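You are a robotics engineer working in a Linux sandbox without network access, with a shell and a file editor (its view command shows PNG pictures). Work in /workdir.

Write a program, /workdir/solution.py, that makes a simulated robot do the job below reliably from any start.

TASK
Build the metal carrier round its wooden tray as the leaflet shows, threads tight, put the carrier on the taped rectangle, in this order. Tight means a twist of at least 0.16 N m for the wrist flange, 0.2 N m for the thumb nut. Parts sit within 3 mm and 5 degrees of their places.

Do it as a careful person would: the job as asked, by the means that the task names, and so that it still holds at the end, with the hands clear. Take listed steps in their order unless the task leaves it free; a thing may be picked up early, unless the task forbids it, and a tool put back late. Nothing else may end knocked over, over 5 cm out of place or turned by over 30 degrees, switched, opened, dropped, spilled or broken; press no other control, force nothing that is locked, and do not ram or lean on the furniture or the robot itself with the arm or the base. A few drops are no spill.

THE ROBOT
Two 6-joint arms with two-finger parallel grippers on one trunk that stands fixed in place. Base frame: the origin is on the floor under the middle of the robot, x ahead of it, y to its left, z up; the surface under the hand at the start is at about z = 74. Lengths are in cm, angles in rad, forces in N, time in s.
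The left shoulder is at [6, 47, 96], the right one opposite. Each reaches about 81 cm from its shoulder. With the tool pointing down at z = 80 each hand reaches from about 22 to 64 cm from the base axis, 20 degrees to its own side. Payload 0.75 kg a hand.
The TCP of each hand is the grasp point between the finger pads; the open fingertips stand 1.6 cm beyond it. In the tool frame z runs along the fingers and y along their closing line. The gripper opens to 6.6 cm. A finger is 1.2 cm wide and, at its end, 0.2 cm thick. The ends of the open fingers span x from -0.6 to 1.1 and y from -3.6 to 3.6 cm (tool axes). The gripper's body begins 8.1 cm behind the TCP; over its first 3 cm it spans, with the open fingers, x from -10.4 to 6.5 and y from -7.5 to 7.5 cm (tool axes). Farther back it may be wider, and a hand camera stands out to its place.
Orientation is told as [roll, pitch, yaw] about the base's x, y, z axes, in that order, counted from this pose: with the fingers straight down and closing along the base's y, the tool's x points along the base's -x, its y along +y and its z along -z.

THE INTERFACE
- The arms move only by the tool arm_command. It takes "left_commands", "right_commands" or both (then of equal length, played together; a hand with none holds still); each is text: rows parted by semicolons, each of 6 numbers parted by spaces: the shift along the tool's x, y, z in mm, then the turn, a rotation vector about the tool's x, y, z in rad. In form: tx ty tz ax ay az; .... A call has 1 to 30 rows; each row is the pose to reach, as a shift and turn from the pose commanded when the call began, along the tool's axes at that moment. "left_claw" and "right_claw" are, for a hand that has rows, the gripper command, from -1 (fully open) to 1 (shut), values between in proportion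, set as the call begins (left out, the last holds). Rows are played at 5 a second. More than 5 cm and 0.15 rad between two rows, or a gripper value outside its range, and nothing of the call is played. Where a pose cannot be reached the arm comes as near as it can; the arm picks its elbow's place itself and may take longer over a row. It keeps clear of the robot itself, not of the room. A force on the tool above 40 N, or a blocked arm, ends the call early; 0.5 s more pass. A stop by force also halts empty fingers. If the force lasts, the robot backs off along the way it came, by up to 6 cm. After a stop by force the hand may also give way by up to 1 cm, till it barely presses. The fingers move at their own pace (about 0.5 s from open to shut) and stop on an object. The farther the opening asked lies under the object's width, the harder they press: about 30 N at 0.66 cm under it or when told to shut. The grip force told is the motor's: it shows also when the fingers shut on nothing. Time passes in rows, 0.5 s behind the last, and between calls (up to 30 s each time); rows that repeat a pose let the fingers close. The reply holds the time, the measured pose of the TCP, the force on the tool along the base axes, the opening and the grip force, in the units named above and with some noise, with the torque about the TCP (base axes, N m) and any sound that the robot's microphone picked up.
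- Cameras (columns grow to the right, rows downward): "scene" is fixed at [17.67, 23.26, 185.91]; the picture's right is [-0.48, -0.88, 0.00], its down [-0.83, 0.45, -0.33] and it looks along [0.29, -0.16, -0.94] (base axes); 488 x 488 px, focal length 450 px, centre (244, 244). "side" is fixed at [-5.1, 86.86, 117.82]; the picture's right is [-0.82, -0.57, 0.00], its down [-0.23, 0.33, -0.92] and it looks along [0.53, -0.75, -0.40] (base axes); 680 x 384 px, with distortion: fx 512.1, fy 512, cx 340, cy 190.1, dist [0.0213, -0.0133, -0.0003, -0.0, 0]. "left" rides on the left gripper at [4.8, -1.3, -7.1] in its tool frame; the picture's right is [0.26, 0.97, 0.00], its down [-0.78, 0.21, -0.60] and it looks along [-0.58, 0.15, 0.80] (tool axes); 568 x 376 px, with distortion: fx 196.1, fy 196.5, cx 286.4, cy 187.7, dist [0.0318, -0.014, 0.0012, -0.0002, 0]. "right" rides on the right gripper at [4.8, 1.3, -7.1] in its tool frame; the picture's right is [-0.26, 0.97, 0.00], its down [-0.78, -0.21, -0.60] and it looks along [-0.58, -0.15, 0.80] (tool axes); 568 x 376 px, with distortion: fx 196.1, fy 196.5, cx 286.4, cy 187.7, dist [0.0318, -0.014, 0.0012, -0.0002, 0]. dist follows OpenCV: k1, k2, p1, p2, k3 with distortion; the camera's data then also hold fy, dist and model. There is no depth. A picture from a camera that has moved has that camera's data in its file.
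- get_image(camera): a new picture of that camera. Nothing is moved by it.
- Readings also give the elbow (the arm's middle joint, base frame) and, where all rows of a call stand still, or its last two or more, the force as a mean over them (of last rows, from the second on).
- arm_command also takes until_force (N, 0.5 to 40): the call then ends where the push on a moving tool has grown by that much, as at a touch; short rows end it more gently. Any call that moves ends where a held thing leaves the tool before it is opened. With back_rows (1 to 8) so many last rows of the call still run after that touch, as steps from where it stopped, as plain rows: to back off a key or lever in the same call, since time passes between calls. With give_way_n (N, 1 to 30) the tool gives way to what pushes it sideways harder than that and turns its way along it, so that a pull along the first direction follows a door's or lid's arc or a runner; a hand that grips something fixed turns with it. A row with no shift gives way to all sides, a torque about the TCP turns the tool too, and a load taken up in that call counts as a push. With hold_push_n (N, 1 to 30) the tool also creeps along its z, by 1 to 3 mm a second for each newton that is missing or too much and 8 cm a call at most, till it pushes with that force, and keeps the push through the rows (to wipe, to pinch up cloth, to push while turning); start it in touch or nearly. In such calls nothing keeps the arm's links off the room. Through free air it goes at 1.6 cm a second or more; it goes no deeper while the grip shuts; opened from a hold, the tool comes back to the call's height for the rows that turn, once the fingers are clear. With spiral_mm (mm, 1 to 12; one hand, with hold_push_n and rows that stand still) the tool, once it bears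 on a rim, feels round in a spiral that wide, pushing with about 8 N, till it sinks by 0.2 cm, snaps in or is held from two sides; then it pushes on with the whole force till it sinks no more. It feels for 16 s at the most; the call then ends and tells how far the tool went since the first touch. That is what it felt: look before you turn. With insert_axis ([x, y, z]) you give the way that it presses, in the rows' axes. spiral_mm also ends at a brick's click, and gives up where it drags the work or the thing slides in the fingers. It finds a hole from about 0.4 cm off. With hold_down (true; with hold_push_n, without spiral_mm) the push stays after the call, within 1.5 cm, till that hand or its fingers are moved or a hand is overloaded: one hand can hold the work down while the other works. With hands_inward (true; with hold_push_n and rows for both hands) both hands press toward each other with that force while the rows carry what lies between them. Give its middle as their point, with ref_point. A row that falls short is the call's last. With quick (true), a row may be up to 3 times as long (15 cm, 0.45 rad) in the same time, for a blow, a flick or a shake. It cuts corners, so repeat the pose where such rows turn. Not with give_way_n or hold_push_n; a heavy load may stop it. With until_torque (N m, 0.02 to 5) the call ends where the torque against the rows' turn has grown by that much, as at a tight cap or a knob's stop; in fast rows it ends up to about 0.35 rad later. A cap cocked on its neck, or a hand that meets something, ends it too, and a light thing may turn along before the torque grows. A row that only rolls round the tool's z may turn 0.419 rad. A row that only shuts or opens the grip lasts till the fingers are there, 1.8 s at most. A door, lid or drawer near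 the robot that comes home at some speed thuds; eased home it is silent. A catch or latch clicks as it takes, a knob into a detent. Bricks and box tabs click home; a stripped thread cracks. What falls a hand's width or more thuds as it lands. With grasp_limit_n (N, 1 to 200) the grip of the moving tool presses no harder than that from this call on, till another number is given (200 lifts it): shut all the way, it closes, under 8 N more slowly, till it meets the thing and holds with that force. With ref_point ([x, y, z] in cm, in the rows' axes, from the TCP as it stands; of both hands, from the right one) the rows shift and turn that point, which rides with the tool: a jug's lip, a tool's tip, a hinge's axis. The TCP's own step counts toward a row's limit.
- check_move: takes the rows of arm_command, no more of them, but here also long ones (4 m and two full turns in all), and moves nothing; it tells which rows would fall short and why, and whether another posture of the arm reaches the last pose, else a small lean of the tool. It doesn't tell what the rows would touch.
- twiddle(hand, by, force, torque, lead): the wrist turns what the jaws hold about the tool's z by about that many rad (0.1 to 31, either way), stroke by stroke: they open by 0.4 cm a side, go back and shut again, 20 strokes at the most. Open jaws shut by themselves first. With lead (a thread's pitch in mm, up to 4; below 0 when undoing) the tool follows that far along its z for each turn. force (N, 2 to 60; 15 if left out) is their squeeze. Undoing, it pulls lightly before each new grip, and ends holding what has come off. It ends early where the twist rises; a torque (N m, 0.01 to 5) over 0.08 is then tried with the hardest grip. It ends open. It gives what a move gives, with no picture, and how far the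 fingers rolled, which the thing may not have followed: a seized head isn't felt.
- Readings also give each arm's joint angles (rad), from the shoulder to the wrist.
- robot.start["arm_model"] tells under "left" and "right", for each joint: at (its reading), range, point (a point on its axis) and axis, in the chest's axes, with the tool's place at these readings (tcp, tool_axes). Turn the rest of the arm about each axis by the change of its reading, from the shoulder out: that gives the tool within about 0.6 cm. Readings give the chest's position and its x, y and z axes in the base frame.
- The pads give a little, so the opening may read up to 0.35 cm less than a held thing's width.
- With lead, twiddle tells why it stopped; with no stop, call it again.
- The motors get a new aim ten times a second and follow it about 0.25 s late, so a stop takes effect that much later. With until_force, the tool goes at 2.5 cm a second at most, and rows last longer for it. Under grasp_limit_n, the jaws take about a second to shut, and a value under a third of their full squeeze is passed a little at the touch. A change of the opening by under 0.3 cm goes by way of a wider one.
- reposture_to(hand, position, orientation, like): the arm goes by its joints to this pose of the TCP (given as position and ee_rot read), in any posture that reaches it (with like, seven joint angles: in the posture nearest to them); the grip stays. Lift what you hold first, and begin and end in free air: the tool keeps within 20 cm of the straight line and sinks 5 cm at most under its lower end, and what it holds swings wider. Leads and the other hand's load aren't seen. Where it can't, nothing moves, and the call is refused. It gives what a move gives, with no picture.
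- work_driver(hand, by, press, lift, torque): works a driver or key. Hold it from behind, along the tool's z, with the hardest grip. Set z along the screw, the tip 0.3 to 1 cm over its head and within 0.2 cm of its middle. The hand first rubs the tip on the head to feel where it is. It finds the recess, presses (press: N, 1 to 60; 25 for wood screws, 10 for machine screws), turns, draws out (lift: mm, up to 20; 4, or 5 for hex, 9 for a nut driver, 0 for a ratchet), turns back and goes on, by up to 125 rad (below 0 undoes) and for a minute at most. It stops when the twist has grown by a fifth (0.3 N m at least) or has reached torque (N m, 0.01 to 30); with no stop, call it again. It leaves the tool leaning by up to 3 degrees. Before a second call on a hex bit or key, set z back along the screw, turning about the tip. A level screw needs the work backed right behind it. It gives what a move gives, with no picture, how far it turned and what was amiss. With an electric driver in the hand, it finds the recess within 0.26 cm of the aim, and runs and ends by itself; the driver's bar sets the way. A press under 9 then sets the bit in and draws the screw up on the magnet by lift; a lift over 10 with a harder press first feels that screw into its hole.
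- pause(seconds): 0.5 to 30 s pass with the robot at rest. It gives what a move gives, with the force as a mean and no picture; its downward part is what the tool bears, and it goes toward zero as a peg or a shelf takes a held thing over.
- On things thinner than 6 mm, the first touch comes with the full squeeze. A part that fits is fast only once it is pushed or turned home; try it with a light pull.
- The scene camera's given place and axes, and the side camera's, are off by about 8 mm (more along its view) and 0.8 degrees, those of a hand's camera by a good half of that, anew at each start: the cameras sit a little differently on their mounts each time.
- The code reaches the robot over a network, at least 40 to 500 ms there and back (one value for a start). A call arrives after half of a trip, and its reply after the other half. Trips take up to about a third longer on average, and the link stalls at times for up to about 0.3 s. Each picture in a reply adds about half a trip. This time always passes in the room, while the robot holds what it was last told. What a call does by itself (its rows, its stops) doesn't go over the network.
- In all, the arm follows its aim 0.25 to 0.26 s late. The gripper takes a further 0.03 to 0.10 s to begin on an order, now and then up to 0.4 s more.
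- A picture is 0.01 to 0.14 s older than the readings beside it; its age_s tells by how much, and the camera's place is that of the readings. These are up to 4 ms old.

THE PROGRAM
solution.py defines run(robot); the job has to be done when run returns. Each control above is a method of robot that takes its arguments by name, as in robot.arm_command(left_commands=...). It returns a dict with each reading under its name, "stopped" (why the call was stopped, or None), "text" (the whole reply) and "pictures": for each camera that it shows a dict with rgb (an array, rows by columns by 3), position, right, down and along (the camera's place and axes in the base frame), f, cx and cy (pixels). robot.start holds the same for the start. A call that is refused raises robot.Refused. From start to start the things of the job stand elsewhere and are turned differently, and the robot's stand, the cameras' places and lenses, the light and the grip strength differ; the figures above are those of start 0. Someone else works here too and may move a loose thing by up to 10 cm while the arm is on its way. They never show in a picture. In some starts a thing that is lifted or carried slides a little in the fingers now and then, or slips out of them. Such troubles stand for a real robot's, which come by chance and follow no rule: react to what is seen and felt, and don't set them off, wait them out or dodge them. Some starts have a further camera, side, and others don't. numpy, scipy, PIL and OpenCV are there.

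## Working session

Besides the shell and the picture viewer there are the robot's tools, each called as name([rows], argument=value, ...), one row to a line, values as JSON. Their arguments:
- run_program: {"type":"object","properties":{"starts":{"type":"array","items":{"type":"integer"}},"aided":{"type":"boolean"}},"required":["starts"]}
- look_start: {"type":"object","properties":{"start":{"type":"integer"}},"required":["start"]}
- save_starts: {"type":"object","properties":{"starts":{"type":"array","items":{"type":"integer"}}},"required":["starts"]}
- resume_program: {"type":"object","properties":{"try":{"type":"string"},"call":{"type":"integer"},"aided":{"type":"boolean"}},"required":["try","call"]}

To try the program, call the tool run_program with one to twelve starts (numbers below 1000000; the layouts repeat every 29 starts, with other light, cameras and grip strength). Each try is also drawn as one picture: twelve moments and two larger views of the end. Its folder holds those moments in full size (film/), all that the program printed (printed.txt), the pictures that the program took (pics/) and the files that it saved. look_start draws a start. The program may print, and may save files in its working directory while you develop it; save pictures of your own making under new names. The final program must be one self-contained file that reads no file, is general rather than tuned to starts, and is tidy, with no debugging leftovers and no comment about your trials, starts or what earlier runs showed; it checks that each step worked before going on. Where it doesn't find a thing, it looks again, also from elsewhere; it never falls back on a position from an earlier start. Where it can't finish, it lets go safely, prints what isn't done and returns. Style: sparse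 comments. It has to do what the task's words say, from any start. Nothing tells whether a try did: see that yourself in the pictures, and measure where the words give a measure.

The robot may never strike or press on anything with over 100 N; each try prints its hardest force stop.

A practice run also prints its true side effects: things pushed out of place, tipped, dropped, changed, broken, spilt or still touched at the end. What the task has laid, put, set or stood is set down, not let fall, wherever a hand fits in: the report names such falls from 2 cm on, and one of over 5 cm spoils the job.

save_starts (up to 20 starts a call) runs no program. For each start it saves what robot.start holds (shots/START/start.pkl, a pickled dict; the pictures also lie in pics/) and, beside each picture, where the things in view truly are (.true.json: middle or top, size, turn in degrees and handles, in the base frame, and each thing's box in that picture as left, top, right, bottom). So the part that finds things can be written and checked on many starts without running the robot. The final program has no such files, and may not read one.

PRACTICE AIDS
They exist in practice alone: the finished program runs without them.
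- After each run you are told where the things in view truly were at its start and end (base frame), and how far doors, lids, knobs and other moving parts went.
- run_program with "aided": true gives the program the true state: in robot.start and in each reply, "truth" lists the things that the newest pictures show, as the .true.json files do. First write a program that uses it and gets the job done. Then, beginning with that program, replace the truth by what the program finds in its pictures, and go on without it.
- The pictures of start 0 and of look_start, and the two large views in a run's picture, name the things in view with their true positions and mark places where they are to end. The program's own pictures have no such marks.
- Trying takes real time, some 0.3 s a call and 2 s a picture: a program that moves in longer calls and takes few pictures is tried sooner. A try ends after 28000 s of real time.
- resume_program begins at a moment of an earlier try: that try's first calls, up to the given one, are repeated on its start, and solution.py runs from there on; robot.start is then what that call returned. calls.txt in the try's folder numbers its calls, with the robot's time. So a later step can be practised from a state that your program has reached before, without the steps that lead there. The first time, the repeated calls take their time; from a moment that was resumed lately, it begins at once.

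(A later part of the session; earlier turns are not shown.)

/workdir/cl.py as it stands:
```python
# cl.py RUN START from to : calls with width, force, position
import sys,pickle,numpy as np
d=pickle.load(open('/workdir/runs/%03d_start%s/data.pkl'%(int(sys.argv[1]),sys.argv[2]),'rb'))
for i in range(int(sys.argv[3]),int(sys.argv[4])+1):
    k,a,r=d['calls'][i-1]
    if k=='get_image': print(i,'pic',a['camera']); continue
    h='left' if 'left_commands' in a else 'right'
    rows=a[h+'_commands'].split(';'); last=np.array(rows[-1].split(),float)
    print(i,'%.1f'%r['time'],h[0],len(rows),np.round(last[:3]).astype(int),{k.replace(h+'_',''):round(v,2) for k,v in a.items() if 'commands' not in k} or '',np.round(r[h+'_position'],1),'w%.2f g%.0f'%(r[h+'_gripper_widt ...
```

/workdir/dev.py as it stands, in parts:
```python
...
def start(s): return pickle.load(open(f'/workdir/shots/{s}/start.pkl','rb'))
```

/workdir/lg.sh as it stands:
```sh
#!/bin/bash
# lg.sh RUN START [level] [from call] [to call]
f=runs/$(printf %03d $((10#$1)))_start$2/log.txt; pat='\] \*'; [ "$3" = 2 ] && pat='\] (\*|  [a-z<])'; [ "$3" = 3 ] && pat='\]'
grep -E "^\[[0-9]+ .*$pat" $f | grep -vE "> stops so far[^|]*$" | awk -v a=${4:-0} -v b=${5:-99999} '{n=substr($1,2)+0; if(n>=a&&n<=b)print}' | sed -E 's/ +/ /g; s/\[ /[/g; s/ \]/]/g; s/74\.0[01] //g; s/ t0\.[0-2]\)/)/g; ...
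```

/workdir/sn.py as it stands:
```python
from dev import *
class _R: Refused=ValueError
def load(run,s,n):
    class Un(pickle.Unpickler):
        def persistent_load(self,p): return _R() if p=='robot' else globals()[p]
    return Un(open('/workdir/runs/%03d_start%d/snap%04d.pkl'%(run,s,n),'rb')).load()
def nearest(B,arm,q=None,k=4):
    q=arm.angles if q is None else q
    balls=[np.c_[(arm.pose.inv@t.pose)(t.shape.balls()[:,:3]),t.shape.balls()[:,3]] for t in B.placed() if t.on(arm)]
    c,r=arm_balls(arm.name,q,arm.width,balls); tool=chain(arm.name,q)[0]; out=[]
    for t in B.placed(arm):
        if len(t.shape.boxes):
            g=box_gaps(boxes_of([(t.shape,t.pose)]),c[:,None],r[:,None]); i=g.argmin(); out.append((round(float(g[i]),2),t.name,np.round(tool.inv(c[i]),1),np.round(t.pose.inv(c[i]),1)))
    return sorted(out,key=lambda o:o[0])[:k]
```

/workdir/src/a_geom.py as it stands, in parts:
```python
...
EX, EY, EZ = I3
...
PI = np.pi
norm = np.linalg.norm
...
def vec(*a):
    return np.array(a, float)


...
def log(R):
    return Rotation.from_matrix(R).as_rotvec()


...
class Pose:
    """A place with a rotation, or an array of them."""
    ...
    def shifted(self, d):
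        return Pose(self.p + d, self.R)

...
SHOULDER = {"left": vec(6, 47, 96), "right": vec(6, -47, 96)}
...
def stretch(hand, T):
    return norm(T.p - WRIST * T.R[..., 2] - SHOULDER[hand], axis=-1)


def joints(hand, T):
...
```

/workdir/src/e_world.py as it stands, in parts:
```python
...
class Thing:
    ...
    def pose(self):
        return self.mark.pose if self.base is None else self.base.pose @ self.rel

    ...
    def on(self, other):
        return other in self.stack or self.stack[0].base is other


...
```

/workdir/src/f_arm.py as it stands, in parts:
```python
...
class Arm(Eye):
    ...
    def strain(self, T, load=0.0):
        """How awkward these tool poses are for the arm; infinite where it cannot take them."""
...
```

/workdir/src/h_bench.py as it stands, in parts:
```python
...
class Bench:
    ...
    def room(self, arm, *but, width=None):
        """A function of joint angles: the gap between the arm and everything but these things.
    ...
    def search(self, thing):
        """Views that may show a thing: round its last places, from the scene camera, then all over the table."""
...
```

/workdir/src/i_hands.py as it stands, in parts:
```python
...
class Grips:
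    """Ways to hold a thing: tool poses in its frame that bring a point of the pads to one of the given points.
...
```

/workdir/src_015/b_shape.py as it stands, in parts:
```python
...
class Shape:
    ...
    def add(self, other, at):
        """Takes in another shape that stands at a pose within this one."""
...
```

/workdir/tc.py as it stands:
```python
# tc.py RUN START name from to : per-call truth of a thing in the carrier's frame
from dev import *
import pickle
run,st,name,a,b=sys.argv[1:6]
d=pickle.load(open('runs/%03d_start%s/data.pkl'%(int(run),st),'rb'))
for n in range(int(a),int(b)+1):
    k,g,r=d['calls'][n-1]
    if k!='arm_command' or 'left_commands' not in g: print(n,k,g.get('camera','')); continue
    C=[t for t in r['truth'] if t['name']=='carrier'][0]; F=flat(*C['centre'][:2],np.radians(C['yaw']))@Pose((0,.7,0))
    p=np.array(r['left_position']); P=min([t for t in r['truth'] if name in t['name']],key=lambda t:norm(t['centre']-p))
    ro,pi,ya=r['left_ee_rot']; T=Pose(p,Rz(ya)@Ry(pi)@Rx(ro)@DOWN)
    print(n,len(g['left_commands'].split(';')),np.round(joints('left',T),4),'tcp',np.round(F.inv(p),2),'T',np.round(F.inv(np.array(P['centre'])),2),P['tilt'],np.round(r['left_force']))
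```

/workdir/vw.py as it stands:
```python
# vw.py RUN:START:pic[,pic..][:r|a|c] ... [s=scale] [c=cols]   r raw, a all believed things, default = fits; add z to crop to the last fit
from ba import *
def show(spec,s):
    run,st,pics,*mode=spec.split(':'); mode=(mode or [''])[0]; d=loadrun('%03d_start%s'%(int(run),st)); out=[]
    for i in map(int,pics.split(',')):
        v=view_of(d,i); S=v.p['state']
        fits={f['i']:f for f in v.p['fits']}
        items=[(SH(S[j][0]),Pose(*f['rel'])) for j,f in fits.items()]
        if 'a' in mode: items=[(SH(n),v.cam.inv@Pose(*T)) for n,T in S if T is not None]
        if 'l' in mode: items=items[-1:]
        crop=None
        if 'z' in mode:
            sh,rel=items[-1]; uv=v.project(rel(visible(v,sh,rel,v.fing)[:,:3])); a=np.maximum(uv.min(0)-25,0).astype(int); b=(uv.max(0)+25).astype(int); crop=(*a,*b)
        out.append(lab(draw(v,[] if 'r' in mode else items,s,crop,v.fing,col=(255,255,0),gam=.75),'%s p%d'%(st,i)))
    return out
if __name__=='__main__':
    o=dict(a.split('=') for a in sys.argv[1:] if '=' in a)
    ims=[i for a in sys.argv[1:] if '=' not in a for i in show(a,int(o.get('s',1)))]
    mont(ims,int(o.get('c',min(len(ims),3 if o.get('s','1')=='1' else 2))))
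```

View /workdir/v/a.png

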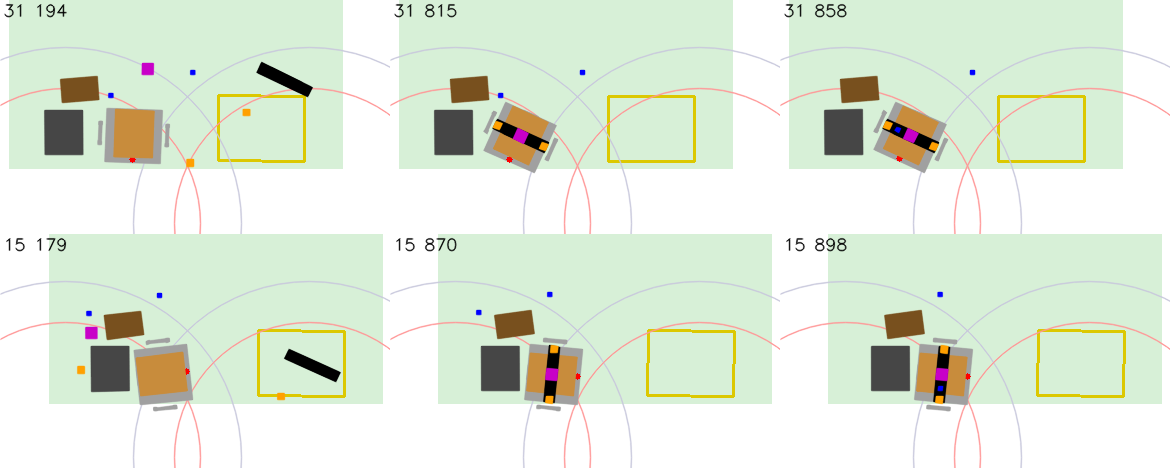

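```bash
cd /workdir && sed -n 243,256p src/c_parts.py; grep -n "def stretch" -B3 -A32 src/a_geom.py; cat > x.py <<'E'
from sn import *
B=load(17,31,858); t=[c for c in B.couplers if not c.on(B.carrier)][0]; arm=B.right
d=t.pose.p-SHOULDER['right']; az=np.arctan2(d[1],d[0]); print(norm(d[:2]))
for lean in (41,45,48,53,57,60,64,-40,-48,-55,-60,-64):
  for z in (2.0,2.6):
    G=Grips([(0,0,z)],[az,az+PI],[lean],1.4,3.0,1.9,vec(.43,0,.9)); P=Pose(t.pose.p)@G.pose
    i=stretch('right',P).argmin(); P=P[i]; q=joints('right',P); up=P.shifted(2.9*EZ)
    print(lean,z,'stretch %.1f %.1f'%(stretch('right',P),stretch('right',up)),np.round(q,2),'strain %.1f %.1f'%(arm.strain(P),arm.strain(up)),'room %.2f'%B.room(arm,t,width=3.0)(q[None])[0])
E
python x.py
```

```text
@functools.cache
def hand_balls(hand, width):
    """Balls that cover the hand in the tool's frame, with more to spare the farther back they lie."""
    out = []
    for back in (0.15, 0.55, 1.1, 1.8, 2.7, 3.9, 5.5, 7.3):
        r = 0.15 + 0.17 * back
        for s, x in itertools.product(SIDES, np.linspace(r - 0.04 - 0.375 * back, 0.89 + 0.2 * back - r, 3)):
            out.append((x, s * (width / 2 - 0.06 + 0.107 * back + r), 1.5 - back, r + 0.12 * max(back - 2, 0)))
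    side = 1.3 * SIGN[hand]
    return np.r_[out, grid((-1.3, 1.3), np.linspace(-6, 6, 7), [-9.2], [2.2]), grid([0], (-2.5, 2.5), [-11.5], [3.6]),
                 grid((-8.7, -6, -3.5), (-1.2, 1.2), [-11.5], [2.9]), grid([0], [0], (-15, -18, -21), [3.9]),
                 [(5.3, side, -8.3, 2.0), (3.6, side, -9.6, 2.2)]]
163-    return Pose(wrist + WRIST * R6[..., 2], R6), axes, np.stack([shoulder, shoulder, elbow, wrist, wrist, wrist], -2)
164-
165-
166:def stretch(hand, T):
167-    return norm(T.p - WRIST * T.R[..., 2] - SHOULDER[hand], axis=-1)
168-
169-
170-def joints(hand, T):
171-    s = SIGN[hand]
172-    x, y, z = np.moveaxis(T.p - WRIST * T.R[..., 2] - SHOULDER[hand], -1, 0)
173-    bend = np.arccos(np.clip((x * x + y * y + z * z - UPPER ** 2 - FORE ** 2) / (2 * UPPER * FORE), -1, 1))
174-    az = np.arctan2(y, x)
175-    up = np.arctan2(np.hypot(x, y), z) - np.arctan2(FORE * np.sin(bend), UPPER + FORE * np.cos(bend))
176-    M = (Rz(az) @ Ry(up + bend)).swapaxes(-1, -2) @ T.R
177-    return np.stack([s * az, up - CRANK, bend + CRANK, s * np.arctan2(M[..., 1, 2], M[..., 0, 2]),
178-                     np.arccos(np.clip(M[..., 2, 2], -1, 1)), s * np.arctan2(M[..., 2, 1], -M[..., 2, 0])], -1)
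73.61428416240106
41 2.0 stretch 59.8 59.6 [ 0.66  1.28  0.53 -0.    0.61 -3.14] strain inf inf room 1.41
41 2.6 stretch 59.7 59.6 [ 0.66  1.27  0.54 -0.    0.62 -3.14] strain inf inf room 2.01
45 2.0 stretch 58.8 58.6 [ 0.66  1.22  0.68 -0.    0.45 -3.14] strain inf inf room 1.41
45 2.6 stretch 58.7 58.6 [ 0.66  1.21  0.69 -0.    0.45 -3.14] strain inf inf room 2.01
48 2.0 stretch 58.1 57.9 [ 0.66  1.2   0.77 -0.    0.34 -3.14] strain inf inf room 0.76
48 2.6 stretch 58.1 57.9 [ 0.66  1.19  0.77 -0.    0.34 -3.14] strain inf inf room 1.36
53 2.0 stretch 57.2 56.9 [ 0.66  1.18  0.87 -0.    0.17 -3.14] strain inf inf room -0.60
53 2.6 stretch 57.1 56.8 [ 0.66  1.16  0.88 -0.    0.18 -3.14] strain inf inf room -0.00
57 2.0 stretch 56.6 56.2 [ 0.66  1.17  0.93 -0.    0.05 -3.14] strain inf inf room -1.69
57 2.6 stretch 56.5 56.1 [ 0.66  1.16  0.94 -0.    0.05 -3.14] strain inf inf room -1.09
60 2.0 stretch 56.2 55.7 [ 0.66  1.17  0.96 -3.14  0.04 -0.  ] strain inf inf room -2.51
60 2.6 stretch 56.1 55.7 [ 0.66  1.16  0.97 -3.14  0.03 -0.  ] strain inf inf room -1.91
64 2.0 stretch 55.8 55.3 [ 0.66  1.18  1.   -3.14  0.15 -0.  ] strain inf inf room -3.59
64 2.6 stretch 55.7 55.2 [ 0.66  1.16  1.01 -3.14  0.15 -0.  ] strain inf inf room -2.99
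-40 2.0 stretch 60.6 60.5 [ 0.66  1.43  0.2   0.    0.81 -0.  ] strain inf inf room 1.43
-40 2.6 stretch 60.6 60.5 [0.66 1.42 0.2  0.   0.82 0.  ] strain inf inf room 2.03
-48 2.0 stretch 58.6 58.4 [ 0.66  1.22  0.7   0.    0.38 -0.  ] strain inf inf room 1.43
-48 2.6 stretch 58.6 58.4 [0.66 1.2  0.71 0.   0.39 0.  ] strain inf 7.0 room 2.03
-55 2.0 stretch 57.3 56.9 [ 0.66  1.18  0.86 -0.    0.14  0.  ] strain inf 3.0 room 1.41
-55 2.6 stretch 57.2 56.9 [ 0.66  1.16  0.87 -0.    0.15 -0.  ] strain inf 2.9 room 2.01
-60 2.0 stretch 56.5 56.1 [ 0.66  1.17  0.94 -3.14  0.01  3.14] strain inf inf room 0.48
-60 2.6 stretch 56.4 56.0 [ 0.66  1.16  0.95 -3.14  0.01  3.14] strain inf inf room 1.08
-64 2.0 stretch 56.0 55.5 [ 0.66  1.17  0.98 -3.14  0.13  3.14] strain inf inf room -0.27
-64 2.6 stretch 55.9 55.5 [ 0.66  1.16  0.99 -3.14  0.12  3.14] strain inf inf room 0.33
```

```bash
cd /workdir && python - <<'E'
import pickle,numpy as np,glob
st=pickle.load(open('shots/0/start.pkl','rb'))
for j in st['arm_model']['left']['joints'] if 'joints' in st['arm_model']['left'] else [st['arm_model']['left']]: print(j)
# largest shoulder readings met so far, with the force read there
best=[]
for f in glob.glob('runs/01[57]_start*/data.pkl'):
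    d=pickle.load(open(f,'rb'))
    for i,(k,a,r) in enumerate(d['calls']):
        if k=='arm_command':
            for h in('left','right'):
                if h+'_commands' in a: best.append((r[h+'_joint angles'][1],f[5:-9],i+1,h,np.round(r[h+'_joint angles'],2),np.round(r[h+'_force']),r['stopped']))
    del d
best.sort(key=lambda b:-b[0]); seen=set()
for b in best:
    if (b[1],b[2]//30) not in seen:
        seen.add((b[1],b[2]//30)); print(*b)
        if len(seen)>10: break
E
```

```text
{'at': [0.69918, 0.09338, 0.0, 1.44548, 0.00227, 1.6153, 0.69796], 'range': [[-3.05433, 3.05433], [-1.81514, 1.22173], [0.0, 0.0], [0.03491, 3.10669], [-3.05433, 3.05433], [-1.8326, 2.19911], [-3.05433, 3.05433]], 'point': [[6.0, 47.0, -4.8], [6.0, 47.0, 0.0], [6.0, 47.0, 0.0], [12.68, 41.38, 29.31], [27.98, 28.52, 29.95], [35.63, 22.09, 30.27], [35.51, 22.15, 19.8]], 'axis': [[0.0, 0.0, -1.0], [0.6436, 0.7654, 0.0], [0.0, 0.0, 0.0], [0.6436, 0.7654, 0.0], [-0.765, 0.6432, -0.0319], [0.6436, 0.7654, -0.0022], [0.0111, -0.0064, 0.9999]], 'slides': [False, False, False, False, False, False, False], 'tcp': [35.42, 22.22, 10.3], 'tool_axes': [[-0.9999, 0.0005, 0.0103], [0.0006, 1.0, 0.0064], [-0.0103, 0.0064, -0.9999]]}
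1.133 015_start6 1127 left [1.05 1.13 0.   0.84 0.59 0.37 0.19] [-12.  25.   8.] None
1.127 015_start9 1058 left [ 0.37  1.13  0.    0.95  1.21  0.36 -1.41] [-13.   4.   8.] None
1.126 017_start26 388 left [ 0.54  1.13  0.    0.93  0.58  0.28 -0.74] [-17.   9.   9.] None
1.122 015_start9 96 left [ 0.81  1.12  0.    0.86  0.86  0.7  -1.28] [-11.  11.   6.] None
1.115 017_start21 536 left [1.15 1.12 0.   0.72 0.02 1.28 1.19] [ 2. -6.  4.] None
1.112 017_start21 540 left [1.15 1.11 0.   0.73 0.01 1.28 1.2 ] [-7. 16. -2.] None
1.107 017_start21 844 left [0.5  1.11 0.   0.88 0.43 0.46 2.59] [16. -8. -4.] None
1.107 017_start17 443 left [0.93 1.11 0.   0.96 0.84 0.55 1.96] [-12.  17.   7.] None
1.091 015_start13 758 right [0.93 1.09 0.   0.7  0.56 0.5  0.83] [-16. -20.   4.] None
1.091 015_start5 96 left [ 0.9   1.09  0.    0.95 -0.84  0.9  -1.56] [-13.  16.   6.] None
1.089 015_start6 630 left [ 1.25  1.09  0.    0.86 -0.52  0.89 -2.29] [-3. 11. -2.] None
```

```bash
cd /workdir && W=200 ./lg.sh 17 31 3 50 73 | grep -v "^\[[0-9]* [0-9]*s p[0-9]*\] *>" | cut -c1-200 | head -40; python tc.py 17 31 tray 50 110 | head -20; python vw.py 17:31:25,26,27,28:a s=1 c=2
```

```text
[50 95s p23] 22 left pad sh0.92 ti0.84 pa0.76 off1.9 d [-0.14 0.36 0.13] [0.1 0. -0.2]
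[50 95s p23] 22 left cartridge sh0.56 ti0.80 pa1.00 off1.4 d [0.12 -0.26 0.03] [-0. -0. 0.2]
[50 95s p23] 22 left cartridge sh0.96 ti0.99 pa1.00 off0.5 d [0.07 0.04 -0.01] [-0.1 0. 0.1]
[50 95s p23] 22 left cartridge sh0.60 ti0.85 pa1.00 off1.4 d [0.11 -0.25 0.02] [-0.1 -0. 0.7]
[50 95s p23] 22 left cartridge sh0.93 ti0.97 pa1.00 off0.3 d [0.04 0.03 -0.] [0.1 0. 0.3]
[50 95s p23] 22 left cartridge sh0.64 ti0.68 pa0.98 off1.6 d [0.14 -0.3 -0.] [-0.2 -0. 0.8]
[50 95s p23] 22 left cartridge sh0.89 ti0.98 pa1.00 off0.3 d [-0. 0.04 -0.] [-0. 0. 0.4]
[50 95s p23] 22 left cartridge sh0.67 ti0.64 pa0.99 off1.5 d [0.13 -0.27 0.02] [-0.2 0. 0.3]
[50 95s p23] 22 left cartridge sh0.89 ti0.88 pa0.90 off0.5 d [0.02 0.05 -0.02] [-0. -0. 0.4]
[50 95s p23] 22 left cartridge sh0.68 ti0.57 pa0.86 off1.4 d [0.12 -0.25 0.01] [-0. 0. 0.7]
[50 95s p23] 22 left cartridge sh0.88 ti0.79 pa0.74 off0.4 d [0. 0.06 -0.] [-0. -0. -0.4]
[50 95s p23] * STEP 1 room for the tray
[50 95s p23] * STEP 2 the tray
[50 95s p23] * take left tray (40.04 26.71 y99.9) lean15 skew0 cost0.2
[53 98s p24] 23 left tray sh0.42 ti0.71 pa0.41 off1.0 d [-0.17 -0.1 -0.04] [-0.1 -0.1 -0.]
[53 98s p24] 23 left tray sh0.67 ti0.91 pa0.29 off3.0 d [-3.33 -1.34 0.04] [-0.4 -0.4 0.2]
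[55 101s p25] 24 left tray sh0.58 ti1.00 pa0.38 off1.0 d [-0.02 0.01 -0.04] [-0. -0.1 0.]
[56 102s p25] settle True 0 [0.08 -0.07 -0.03|0.1 0.2 -0.2]
[57 104s p25] settle True 0 [0.07 -0.08 0.06|-0.0 -0.2 -0.1]
[60 108s p26] 25 left tray sh0.58 ti1.00 pa0.30 off1.2 d [0.04 0.02 -0.15] [0. -1. -0.3]
[60 108s p26] 25 left tray sh0.59 ti0.91 pa0.31 off1.6 d [-0.02 0.41 0.44] [-0.2 -0.8 -0.1]
[60 108s p26] taken w0.37 F[-0. -0. -8.] inhand [0.06 0.03 0.21|-0.6 -0.1 -0.0] T[-26.72 -16.98 4.6] y17 t1
[64 123s p26] watch 1 dist 24 [0.7 -0.38 0.61]
[66 123s p28] 26 right carrier sh0.88 ti0.88 pa0.48 off0.5 d [-0.05 0.05 -0.03] [-0. -0. -0.]
[66 123s p28] 26 right tray sh0.32 ti0.65 pa0.87 off4.0 d [-0.17 0.29 0.02] [-6.9 1.5 1.3]
[66 123s p28] 26 right tray sh0.31 ti0.65 pa0.87 off2.6 d [-0.17 0.16 0.73] [-7.3 1.4 1.]
[66 123s p28] 27 left carrier sh0.84 ti0.09 pa0.01 off0.5 d [0.02 0.12 -0.] [0. 0. -0.3]
[66 123s p28] 27 left tray sh0.29 ti1.00 pa0.30 off3.1 d [0.04 -0.26 -0.21] [-2.2 0.5 -2.2]
[66 123s p28] 27 left tray sh0.28 ti1.00 pa0.32 off3.0 d [0.07 0.13 -0.16] [-11.2 1.6 -1.6]
[66 123s p28] * TROUBLE the tray is not where it should be measure<sight<align<aim<insert<lodge<install<persist
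[70 134s p28] watch 1 dist 29 [0.56 -0.58 0.59]
[72 134s p30] 28 right carrier sh0.82 ti0.94 pa0.51 off1.1 d [0.03 0.01 0.06] [0.1 -0.1 -0.1]
[72 134s p30] 28 right tray sh0.26 ti0.49 pa0.75 off3.0 d [-0.48 -0.42 -0.45] [-2.6 1.1 -0.7]
[72 134s p30] 28 right tray sh0.26 ti0.48 pa0.76 off1.5 d [-0.27 -0.04 -0.06] [1. 0.1 0.1]
[72 134s p30] 29 left carrier sh0.87 ti0.21 pa0.01 off0.5 d [-0. 0.13 -0.] [0. 0. -0.3]
[72 134s p30] 29 left tray sh0.28 ti1.00 pa0.29 off2.5 d [0.02 -0.48 -0.21] [-2.4 0.8 -2.5]
[72 134s p30] 29 left tray sh0.26 ti1.00 pa0.30 off2.0 d [0.09 -0.17 0.41] [-3.9 -0.4 -1.7]
[72 134s p30] * TROUBLE the tray is not where it should be measure<sight<align<aim<insert<lodge<install<persist
50 get_image left
51 3 [ 0.312  0.436  1.513 -0.268  1.575 -1.165] tcp [-38.35  -9.51  17.75] T [-24.72 -12.7    1.1 ] 0 [ 2. -2. -2.]
52 8 [ 0.525  0.74   1.395 -0.248  1.192 -0.812] tcp [-26.39  -3.94   4.93] T [-26.8  -17.09   1.1 ] 0 [-10.   5.   3.]
53 get_image left
54 8 [ 0.579  0.698  1.52  -0.245  1.126 -0.744] tcp [-24.92  -7.07   3.95] T [-26.8  -17.09   1.1 ] 0 [13. -8. -5.]
55 get_image left
56 2 [ 0.579  0.695  1.522 -0.245  1.123 -0.744] tcp [-24.92  -7.06   3.99] T [-26.8  -17.09   1.1 ] 0 [11. -8. -6.]
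57 5 [ 0.58   0.718  1.531 -0.251  1.085 -0.732] tcp [-24.9   -7.08   2.68] T [-26.8  -17.09   1.1 ] 0 [ 3. -2.  8.]
58 5 [ 0.581  0.717  1.531 -0.252  1.085 -0.731] tcp [-24.88  -7.08   2.7 ] T [-26.81 -16.99   1.1 ] 0 [ 3. -2.  0.]
59 10 [ 0.582  0.646  1.522 -0.241  1.163 -0.753] tcp [-24.8   -7.07   6.31] T [-26.72 -16.98   4.6 ] 1 [-0. -0. -8.]
60 get_image left
61 30 [0.822 0.53  1.06  0.115 1.34  1.964] tcp [-3.64 -8.33 24.88] T [ 3.05 -0.93 24.6 ] 7 [ 2. -1.  3.]
62 9 [0.847 0.778 1.224 0.195 0.975 2.155] tcp [-0.95 -8.83  7.23] T [ 3.25 -0.1   8.9 ] 42 [ 2. -2.  4.]
63 arm_command 
64 arm_command 
65 get_image right
66 get_image left
67 arm_command 
68 2 [0.848 0.781 1.221 0.195 0.982 2.158] tcp [-0.96 -8.94  7.12] T [ 3.26 -0.2   8.7 ] 42 [-5.  6.  1.]
69 arm_command 
```

View /workdir/v/a.png

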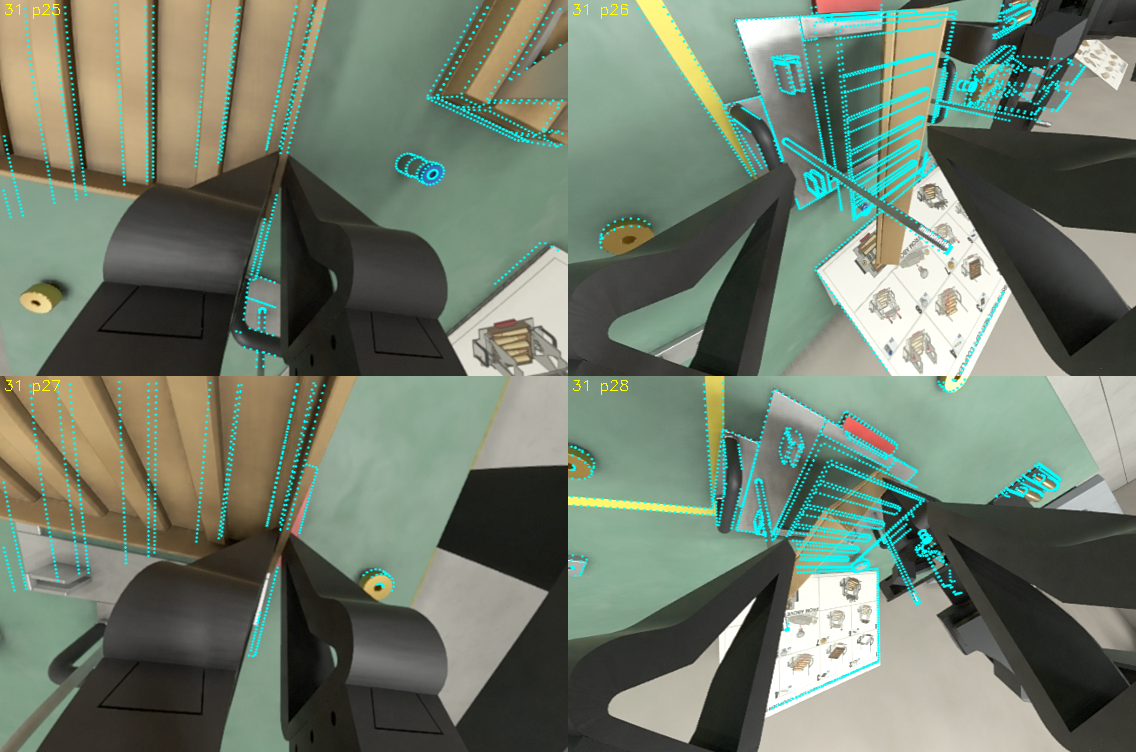

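```bash
cd /workdir && W=170 ./lg.sh 17 21 3 100 121 | grep -v "^\[[0-9]* [0-9]*s p[0-9]*\] *>" | cut -c1-170 | tail -22; python cl.py 17 21 104 119 | cut -c1-140;  python tc.py 17 21 tray 104 119 | grep tcp | cut -d']' -f2- 
```

```text
[100 184s p38] * drag (52.24 -14.83 y92.8) for (42.50 -10.50 y152.9) -> (42.93 -10.12 74.04 y150.1) [([43.3, -9.7, 82.9], 150.0)]
[100 184s p38] * STEP 2 the tray
[100 184s p38] * take left tray (38.02 13.68 y98.2) lean-30 skew0 cost1.2
[104 194s p39] 38 left tray sh0.52 ti0.72 pa0.43 off4.7 d [0.88 0.22 0.11] [-0.6 0. -1.8]
[104 194s p39] 38 left tray sh0.66 ti0.72 pa0.43 off1.8 d [1.12 0.42 0.01] [-0.7 0.4 -0.]
[106 197s p40] 39 left tray sh0.58 ti0.80 pa0.43 off1.0 d [0.04 0.14 -0.03] [-0.2 -0. -0.2]
[107 198s p40] settle True 0 [-0.01 -0.11 0.03|-0.0 0.1 0.1]
[108 200s p40] settle True 0 [0.08 0.01 -0.01|-0.0 0.0 -0.0]
[112 206s p40] * TROUBLE the fingers miss the tray grasp<take<fetch<install<persist
[113 207s p40] * take left tray (39.20 14.24 y98.0 t0.4) lean-30 skew0 cost1.1
[115 208s p41] 40 left tray sh0.59 ti0.69 pa0.48 off1.0 d [0.01 -0. -0.04] [-0.1 -0.1 -0.]
[116 210s p41] settle True 0 [0.03 -0.05 0.11|-0.2 -0.2 -0.0]
[117 212s p41] settle True 0 [0.07 -0.10 0.11|-0.5 -0.2 0.0]
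[119 216s p41] * TROUBLE the tray has slipped out check_hold<glance<take<fetch<install<persist
104 pic left
105 196.6 l 5 [  0 -13  14]  [30.4 12.  78.1] w1.28 g0 [-1  0  3]  
106 pic left
107 198.2 l 3 [ -4  -3 -16]  [30.5 12.1 78.1] w1.28 g0 [  8 -16  -5]  
108 199.8 l 5 [ 8  4 30]  [30.6 12.2 76.6] w1.28 g0 [0 2 4]  
109 201.4 l 5 [  0  -2 -11] {'grasp_limit_n': 200, 'claw': 1.0} [30.6 12.3 76.6] w0.00 g22 [ 4 -6 -3]  
110 202.4 l 2 [-1  0  0]  [30.6 12.3 76.6] w0.00 g22 [ 2 -6 -2]  
111 204.0 l 4 [0 0 0] {'grasp_limit_n': 200, 'claw': 0.62} [30.6 12.3 76.7] w1.17 g0 [ 0 -1 -2]  
112 206.1 l 7 [-12  -3 -32]  [30.6 12.2 79.2] w1.17 g0 [-1  2 -5]  
113 207.3 l 3 [ 0  3 10] {'claw': 0.58} [30.6 12.2 79.2] w1.39 g0 [ 3 -4 -1]  
114 208.3 l 2 [ 1  2 10]  [30.6 12.2 79.2] w1.39 g0 [ 1 -2  3]  
115 pic left
116 209.9 l 3 [ 4  0 12]  [30.5 12.2 78.1] w1.39 g0 [ 2 -4  5]  
117 211.6 l 5 [10 -1  8]  [30.6 12.2 76.7] w1.39 g0 [-7 12  5]  
118 213.2 l 5 [-3 -1 -8] {'grasp_limit_n': 200, 'claw': 1.0} [30.6 12.1 76.7] w0.03 g22 [-2  5 -1]  
119 216.0 l 11 [-18  -2 -46]  [30.5 12.  80.6] w0.03 g22 [-1  2 -7]  
 tcp [ 22.06 -13.     4.14] T [ 12.21 -21.25   1.1 ] 0 [-1.  0.  3.]
 tcp [ 22.01 -13.19   4.07] T [ 12.21 -21.25   1.1 ] 0 [  8. -16.  -5.]
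 tcp [ 22.   -13.32   2.64] T [ 12.21 -21.25   1.1 ] 0 [-0.  2.  4.]
 tcp [ 22.   -13.39   2.65] T [ 12.21 -21.25   1.1 ] 0 [ 4. -6. -3.]
 tcp [ 21.99 -13.39   2.65] T [ 12.21 -21.25   1.1 ] 0 [ 2. -6. -2.]
 tcp [ 21.96 -13.42   2.67] T [ 12.21 -21.25   1.1 ] 0 [ 0. -1. -2.]
 tcp [ 21.96 -13.34   5.17] T [ 12.21 -21.25   1.1 ] 0 [-1.  2. -5.]
 tcp [ 21.98 -13.26   5.24] T [ 12.21 -21.25   1.1 ] 0 [ 3. -4. -1.]
 tcp [ 21.97 -13.25   5.21] T [ 12.21 -21.25   1.1 ] 0 [ 1. -2.  3.]
 tcp [ 22.02 -13.28   4.1 ] T [ 12.21 -21.25   1.1 ] 0 [ 2. -4.  5.]
 tcp [ 21.97 -13.25   2.7 ] T [ 12.21 -21.25   1.1 ] 0 [-7. 12.  5.]
 tcp [ 21.93 -13.22   2.73] T [ 12.21 -21.25   1.1 ] 0 [-2.  5. -1.]
 tcp [ 21.91 -13.11   6.63] T [ 12.21 -21.25   1.1 ] 0 [-1.  2. -7.]
```

```bash
cd /workdir && python cl.py 17 18 598 613 | cut -c1-170; W=170 ./lg.sh 17 18 3 598 613 | grep -v "carrier\|cartri\|plate" | cut -c1-170 | tail -14;  python cl.py 17 21 624 634 | cut -c1-170; W=170 ./lg.sh 17 21 3 624 634 | grep -v "carrier\|cartri\|plate" | cut -c1-170 | tail
```

```text
598 1220.1 l 7 [ -4   3 -39]  [47.6 18.7 95.9] w3.31 g0 [ 0  0 -8]  
599 1226.9 l 30 [-105 -169   14]  [34.1  4.7 96.2] w3.31 g0 [-9 14 -3]  
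600 1228.2 l 2 [2 2 3]  [33.8  4.3 96.1] w3.31 g0 [-5  8  0]  
601 pic left
602 1230.8 l 5 [-6  1 15]  [33.7  4.4 94.9] w3.31 g0 [ 2 -3  5]  
603 pic left
604 1233.7 l 6 [ -3  -2 -10]  [33.7  4.7 94.9] w3.31 g0 [ 4 -6  2]  
605 pic left
606 1235.9 l 3 [-1  3  9]  [33.6  4.8 94.6] w3.31 g0 [ 4 -5  3]  
607 1237.2 l 2 [ 0 -2 -2]  [33.5  5.  94.6] w3.31 g0 [-9 13 -4]  
608 1238.5 l 2 [0 0 0]  [33.5  4.9 94.6] w3.31 g0 [-8 11 -3]  
609 1239.8 l 2 [ 0 -1  1]  [33.5  4.9 94.6] w3.31 g0 [-4  7  0]  
610 1241.8 l 6 [-2  2 18]  [33.8  4.9 93.7] w3.32 g0 [ 4 -4 13]  
611 1244.6 l 10 [0 1 7]  [33.8  4.7 93.7] w3.31 g0 [ 6 -6 21]  
612 1246.9 l 7 [  7  -8 -69]  [34.   4.8 97.2] w3.31 g0 [ 0  1 -7]  
613 1248.4 l 3 [-9  9 35]  [33.5  4.9 95.9] w3.31 g0 [ 2 -2  4]  
[598 1220s p164] * screwed nut (-1.0,) [0.00 -0.00 0.00|0.0 -0.0 -0.0] T[9.75 0.04 16.9] y-44 t0 H17.8 t1
[601 1228s p165] 164 left head sh0.87 ti0.52 pa0.22 off1.5 d [0.01 -0.02 0.07] [-0.1 0.1 -0.3]
[601 1228s p165] 164 left nut sh0.96 ti0.79 pa1.00 off0.3 d [0.05 -0.02 -0.01] [0. -0. -0.]
[603 1231s p166] 165 left head sh0.85 ti0.04 pa0.15 off1.3 d [0. -0.02 0.09] [-0. 0.2 -0.1]
[603 1231s p166] 165 left nut sh0.96 ti0.81 pa1.00 off0.7 d [0. 0.04 -0.11] [-0. -0. 0.]
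[605 1234s p167] 166 left head sh0.90 ti0.30 pa0.19 off1.6 d [0.03 -0.02 0.1] [-0.2 0.1 -0.2]
[605 1234s p167] 166 left nut sh0.90 ti0.79 pa1.00 off0.4 d [-0. -0.03 -0.06] [0. -0. 0.]
[609 1240s p167] settle False 3 [0.18 0.07 0.62|-0.6 -0.1 0.6]
[611 1245s p167] * TROUBLE the fingers do not get round the nut come_to<poise<screw<persist
624 1073.9 l 7 [  2   2 -42]  [48.5 12.7 97. ] w3.35 g0 [-4  3 -8]  
625 1080.5 l 30 [-3 -4 35]  [48.7 12.9 95.8] w3.35 g0 [-3  2  2]  
626 1081.5 l 2 [0 0 0]  [48.7 12.9 95.7] w3.35 g0 [ 6 -5  6]  
627 pic left
628 1083.6 l 5 [-3 -4 11]  [49.  12.7 94.5] w3.35 g0 [-17  12  -2]  
629 1084.6 l 2 [0 4 5]  [49.  12.8 94.2] w3.35 g0 [ 5 -5  5]  
630 1085.7 l 2 [ 0 -1 -2]  [48.9 12.7 94.2] w3.35 g0 [-18  15  -6]  
631 1086.7 l 2 [0 1 3]  [48.9 12.7 94.1] w3.35 g0 [ 1 -2  4]  
632 1088.5 l 6 [ 0 -1 16]  [49.1 12.6 93.3] w3.34 g1 [ 13 -10  18]  
633 1091.1 l 10 [0 0 7]  [49.1 12.6 93.3] w3.38 g2 [10 -8 21]  
634 1093.4 l 8 [ -4  -6 -50]  [49.3 12.4 96.6] w3.34 g0 [-10   8  -2]  
[624 1074s p167] * screwed nut () [0.00 0.00 0.00|-0.0 0.0 -0.0] T[-9.71 0.12 16.9] y-117 t0 H17.7 t0
[627 1082s p168] 167 left head sh0.90 ti0.83 pa0.36 off2.0 d [0.09 -0.03 -0.] [1. 0.6 -0.1]
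[627 1082s p168] 167 left nut sh0.96 ti0.78 pa0.89 off0.8 d [-0.09 0.06 -0.03] [-0. -0. -0.]
[631 1087s p168] settle False 3 [0.20 -0.15 0.52|-0.9 -0.3 0.5]
[633 1091s p168] * TROUBLE the fingers do not get round the nut come_to<poise<wrench<tighten<persist
```

```bash
cd /workdir && python vw.py 17:21:38,39:r s=1 c=2 && cp v/a.png v/b.png && python vw.py 17:21:38,39:a s=1 c=2 && python -c "
import cv2,numpy as np
cv2.imwrite('v/a.png',np.vstack([cv2.imread('v/b.png'),cv2.imread('v/a.png')]))"; grep -n "def tray_shape" -A26 src/c_parts.py; W=170 ./lg.sh 17 21 3 0 100 | grep -a " tray " | cut -c1-120 | tail -8
```

```text
37:def tray_shape(x=7.3, y=8.9, z=2.2, wall=0.31, floor=0.42, rib=0.98, rib_half=0.545, rib_x=6.85):
38-    S = Shape()
39-    S.block((-x, x), (-y, y), (0, floor), 0)
40-    S.bulk((-x, x), (-y, y), (0, floor))
41-    for outline in (oblong(x, y, z), oblong(x - wall, y - wall, z), oblong(x, y, 0)):
42-        S.loop(outline)
43-    for s in SIDES:
44-        for xs, ys in (((s * x, s * (x - wall)), (-y, y)), ((-x, x), (s * y, s * (y - wall)))):
45-            S.block(xs, ys, (0, z), 0)
46-            S.bulk(xs, ys, (0, z))
47-        for middle in (0.5 * s * PITCH, 1.5 * s * PITCH):
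48-            S.block((-rib_x, rib_x), (middle - rib_half, middle + rib_half), (floor, rib))
49-        S.block((-rib_x, rib_x), (s * (2.5 * PITCH - rib_half), s * (y - wall)), (floor, rib))
50-    S.paint(grid((-6, -2, 2, 6), (-7.6, -2.5, 2.5, 7.6), [1.5]), WARM, 2)
51-    S.paint(np.r_[grid((-9, 9), (-6, 0, 6), [0]), grid((-5, 0, 5), (-10.6, 10.6), [0])], GROUND, 0.7)
52-    return S
53-
54-
55-def cartridge_shape():
56-    S = Shape()
57-    S.cone((-6.8, 0, 0), (-6.68, 0, 0), 1.0, ends=(1.5, 0.5))
58-    S.cone((-6.25, 0, 0), (0.72, 0, 0), 1.04, 0.93, ends=(1, 0))
59-    S.cone((0.72, 0, 0), (1.6, 0, 0), 0.93, 0.7)
60-    S.cone((1.6, 0, 0), (3.04, 0, 0), 0.7, ends=(0, 1.5))
61-    S.cone((3.04, 0, 0), (4.3, 0, 0), 0.65, 0.6)
62-    S.cone((4.3, 0, 0), (5.5, 0, 0), 0.6, 0.47)
63-    S.cone((5.5, 0, 0), (6.8, 0, 0), 0.47, 0.05, w=2)
[14 31s p6] 5 left tray sh0.90 ti0.94 pa0.74 off1.0 d [-0.01 -0.09 0.05] [-0.1 0.2 -0.1]
[16 34s p7] 6 left tray sh0.93 ti1.00 pa0.96 off0.6 d [-0.03 -0.01 0.03] [-0.1 -0.1 0.1]
[18 36s p8] 7 left tray sh0.98 ti1.00 pa0.96 off1.0 d [0.03 0.07 -0.07] [0.1 0.1 -0.]
[23 48s p10] 9 right tray sh0.00 ti0.00 pa0.00 off0.0 d [0. -0. -0.] [-0. -0. -0.]
[27 52s p12] 11 right tray sh0.00 ti0.00 pa0.00 off0.0 d [0. -0. 0.] [0. -0. -0.]
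[66 120s p30] 29 scene tray sh0.90 ti1.00 pa1.00 off0.4 d [0.06 0.01 -0.07] [0.1 0. -0.]
[87 160s p35] 34 scene tray sh0.90 ti1.00 pa1.00 off0.4 d [0.06 0. -0.07] [0.1 0. -0.]
[100 184s p38] * take left tray (38.02 13.68 y98.2) lean-30 skew0 cost1.2
```

View /workdir/v/a.png

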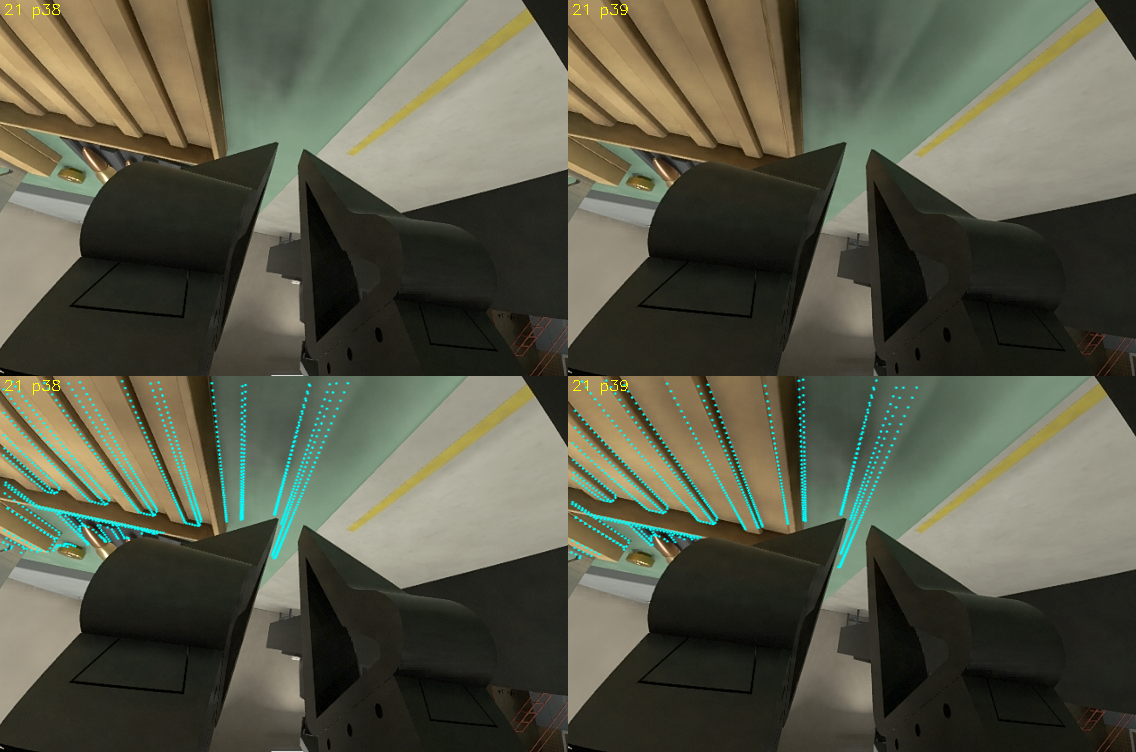

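```bash
cd /workdir && python - <<'E'
import re,glob,numpy as np,collections
for name in ('tray','head','carrier'):
  out=[]
  for f in sorted(glob.glob('runs/01[57]_start*/log.txt')):
    on=False; got=[]
    for l in open(f,errors='ignore'):
        if '* take' in l and ' '+name+' (' in l: on=True; got=[]
        elif on and ('settle' in l or 'TROUBLE' in l): on=False; out.append((f[5:-8],got))
        elif on:
            m=re.search(r'(left|right) +%s +sh([\d.]+) ti([\d.]+) pa([\d.]+) off([\d.]+) d \[(.*?)\]'%name,l)
            if m: got.append((float(m[2]),float(m[3]),round(float(np.hypot(*np.array(m[6].split(),float)[:2])),1)))
  print(name,' '.join('%.2f'%v for v in sorted(min(x[0] for x in g) for _,g in out if g)))
  for f,g in out:
      if g and min(x[0] for x in g)<.72: print('   ',f,g)
E
```

```text
tray 0.26 0.42 0.52 0.59 0.71 0.72 0.72 0.72 0.72 0.72 0.73 0.73 0.75 0.75 0.76 0.76 0.78 0.78 0.78 0.79 0.79 0.80 0.80 0.80 0.80 0.81 0.81 0.83 0.83 0.83 0.86 0.87
    015_start6 [(0.71, 1.0, 0.4)]
    017_start21 [(0.52, 0.72, 0.9), (0.66, 0.72, 1.2), (0.58, 0.8, 0.1)]
    017_start21 [(0.59, 0.69, 0.0)]
    017_start24 [(0.26, 0.59, 0.8), (0.26, 0.73, 2.8)]
    017_start31 [(0.42, 0.71, 0.2), (0.67, 0.91, 3.6), (0.58, 1.0, 0.0)]
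head 0.20 0.55 0.71 0.75 0.76 0.77 0.77 0.78 0.79 0.80 0.80 0.81 0.81 0.81 0.81 0.81 0.82 0.82 0.82 0.82 0.83 0.83 0.83 0.83 0.84 0.84 0.84 0.84 0.84 0.85 0.85 0.86 0.86 0.86 0.87 0.87 0.87 0.87 0.88 0.88 0.88 0.88 0.89 0.89 0.89 0.89 0.89 0.89 0.90 0.90 0.90 0.91 0.91 0.93 0.95
    015_start7 [(0.55, 0.98, 0.3), (0.63, 0.99, 0.1)]
    017_start21 [(0.71, 0.91, 0.0)]
    017_start30 [(0.2, 0.43, 0.5), (0.49, 0.72, 1.9)]
carrier 
```

```bash
cd /workdir && W=170 ./lg.sh 17 25 1 440 600 | cut -c1-150; python tc.py 17 25 nut 470 500 | grep tcp | cut -d']' -f2- | cut -c1-110 | awk 'NR%3==1'; W=170 ./lg.sh 17 25 3 474 482 | grep -a " nut " | awk '{print}' | cut -c1-120 | sort -t h -k2 | head -0; W=170 ./lg.sh 17 17 1 290 430 | cut -c1-150;  W=170 ./lg.sh 17 32 1 90 230 | cut -c1-150
```

```text
[470 930s p146] * installed head [-0.02 -0.00 0.08|0.1 0.0 -0.2] T[-0.13 0.02 17.7] y-180 t0
[470 930s p146] * STEP 7 the thumb nuts
[470 930s p146] * take left nut (37.19 34.55 y-0.2) lean0 skew0 cost0.0
[475 949s p147] * TROUBLE the nut is not where it should be measure<come_to<grasp<take<fetch<install<persist
[477 951s p148] * take left nut (41.88 36.36 y2.3) lean-54 skew0 cost0.8
[495 986s p152] * TROUBLE the nut is not where it should be measure<set_down<carry<set_upright<recover<rec<persist
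[497 990s p153] * take left nut (46.20 34.17 y91.4) lean-54 skew0 cost1.2
[514 1026s p157] * set_down nut (45.50 34.50 y-90.0) -> (45.44 35.36 73.83 y-90.5)
[516 1030s p158] * take left nut (45.64 35.44 y-0.0) lean0 skew0 cost0.0
[550 1094s p165] * installed nut [0.01 0.04 0.51|-0.1 -0.3 -0.0] T[-9.79 -0.02 17.5] y90 t0
[579 1162s p170] * screwed nut (0.17,) [0.00 -0.00 0.17|-0.0 0.0 -0.0] T[-9.7 0.02 17.1] y-14 t0 H17.7 t0
[579 1162s p170] * take left nut (30.97 0.54 y-0.0) lean0 skew0 cost0.1
[600 1202s p176] * installed nut [0.01 0.05 0.55|0.5 0.2 -0.0] T[9.76 0.05 17.5] y-83 t0
 tcp [-1.35 -0.53 22.68] T [-19.44   0.39   0.7 ] 0 [ 3. -6.  2.]
 tcp [13.82 11.45 10.61] T [17.9   5.25  0.7 ] 0 [10. -5. -6.]
 tcp [18.47  4.57  4.32] T [17.9   5.25  0.7 ] 0 [-13.   3.   5.]
 tcp [18.41  4.74  1.69] T [17.9   5.25  0.7 ] 0 [10. -2. -2.]
 tcp [17.52  2.65  4.16] T [17.37  1.32  4.1 ] 91 [3. 1. 3.]
 tcp [17.53  2.21  1.31] T [17.46  0.92  1.3 ] 90 [-3.  1.  2.]
 tcp [17.52 -0.8  16.94] T [17.37  0.87  1.3 ] 90 [ 2. -1. -6.]
[295 539s p90] * TROUBLE the head has slipped out check_hold<go<travel<set_down<carry<relay<<genexpr><fetch<install<persist
[300 545s p92] * take right head (58.77 -21.26 74.07 y119.9) lean25 skew0 cost8.4
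[320 574s p96] * set_down head (37.00 -0.50 y150.0) -> (37.16 -0.60 y150.1)
[320 574s p96] * take left head (37.16 -0.60 y150.1) lean15 skew0 cost0.2
[405 707s p113] * installed head [-0.00 -0.03 0.01|-0.4 0.3 -0.1] T[0.01 0.03 17.7] y0 t0
[405 707s p113] * STEP 7 the thumb nuts
[405 707s p113] * take left nut (57.04 30.56 y-0.1) lean0 skew0 cost0.2
[410 724s p114] * TROUBLE the nut is not where it should be measure<come_to<grasp<take<fetch<install<persist
[418 733s p118] * take right nut (50.56 -14.62 y0.1) lean-15 skew0 cost0.1
[422 744s p119] * TROUBLE the nut is not where it should be measure<come_to<grasp<take<carry<relay<<genexpr><fetch<install<persist
[97 167s p38] * installed tray [0.04 0.03 -0.10|0.0 -0.1 -0.1] T[0.05 0.01 1.5] y0 t0
[97 167s p38] * STEP 3 room for building
[97 167s p38] * take left nut (38.76 8.67 y0.0) lean0 skew0 cost0.0
[107 190s p40] * TROUBLE the nut has slipped out check_hold<go<travel<set_down<carry<relay<gather<place_for_building<persist
[112 196s p42] * take left nut (39.37 12.42 y0.0) lean-54 skew0 cost1.0
[126 216s p44] * TROUBLE the nut has slipped out check_hold<go<travel<set_down<carry<set_upright<recover<rec<persist
[131 223s p46] * take left nut (46.57 20.91 y0.0) lean-54 skew0 cost1.0
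[154 260s p50] * set_down nut (43.50 17.50 y45.0) -> (43.67 17.21 74.03 y45.0)
[156 263s p51] * take left nut (43.55 17.12 y43.9) lean-54 skew0 cost5.2
[172 288s p55] * set_down nut (41.50 17.50 y60.0) -> (41.15 17.53 74.02 y59.8)
[174 290s p56] * take left nut (41.13 17.51 y0.1) lean0 skew0 cost0.0
[192 319s p60] * set_down nut (45.50 29.50 y-150.0) -> (45.53 29.48 73.93 y-150.2)
[212 354s p64] * drag (41.84 -7.78 y176.1) for (39.50 13.50 y-138.9) -> (39.67 12.81 74.07 y-140.4) [([39.2, 13.3, 82.9], -140.0)]
[212 354s p64] * STEP 4 the cartridges
[212 354s p64] * take left cartridge (36.43 41.02 75.37 y-86.6) lean0 skew0 cost0.0
```

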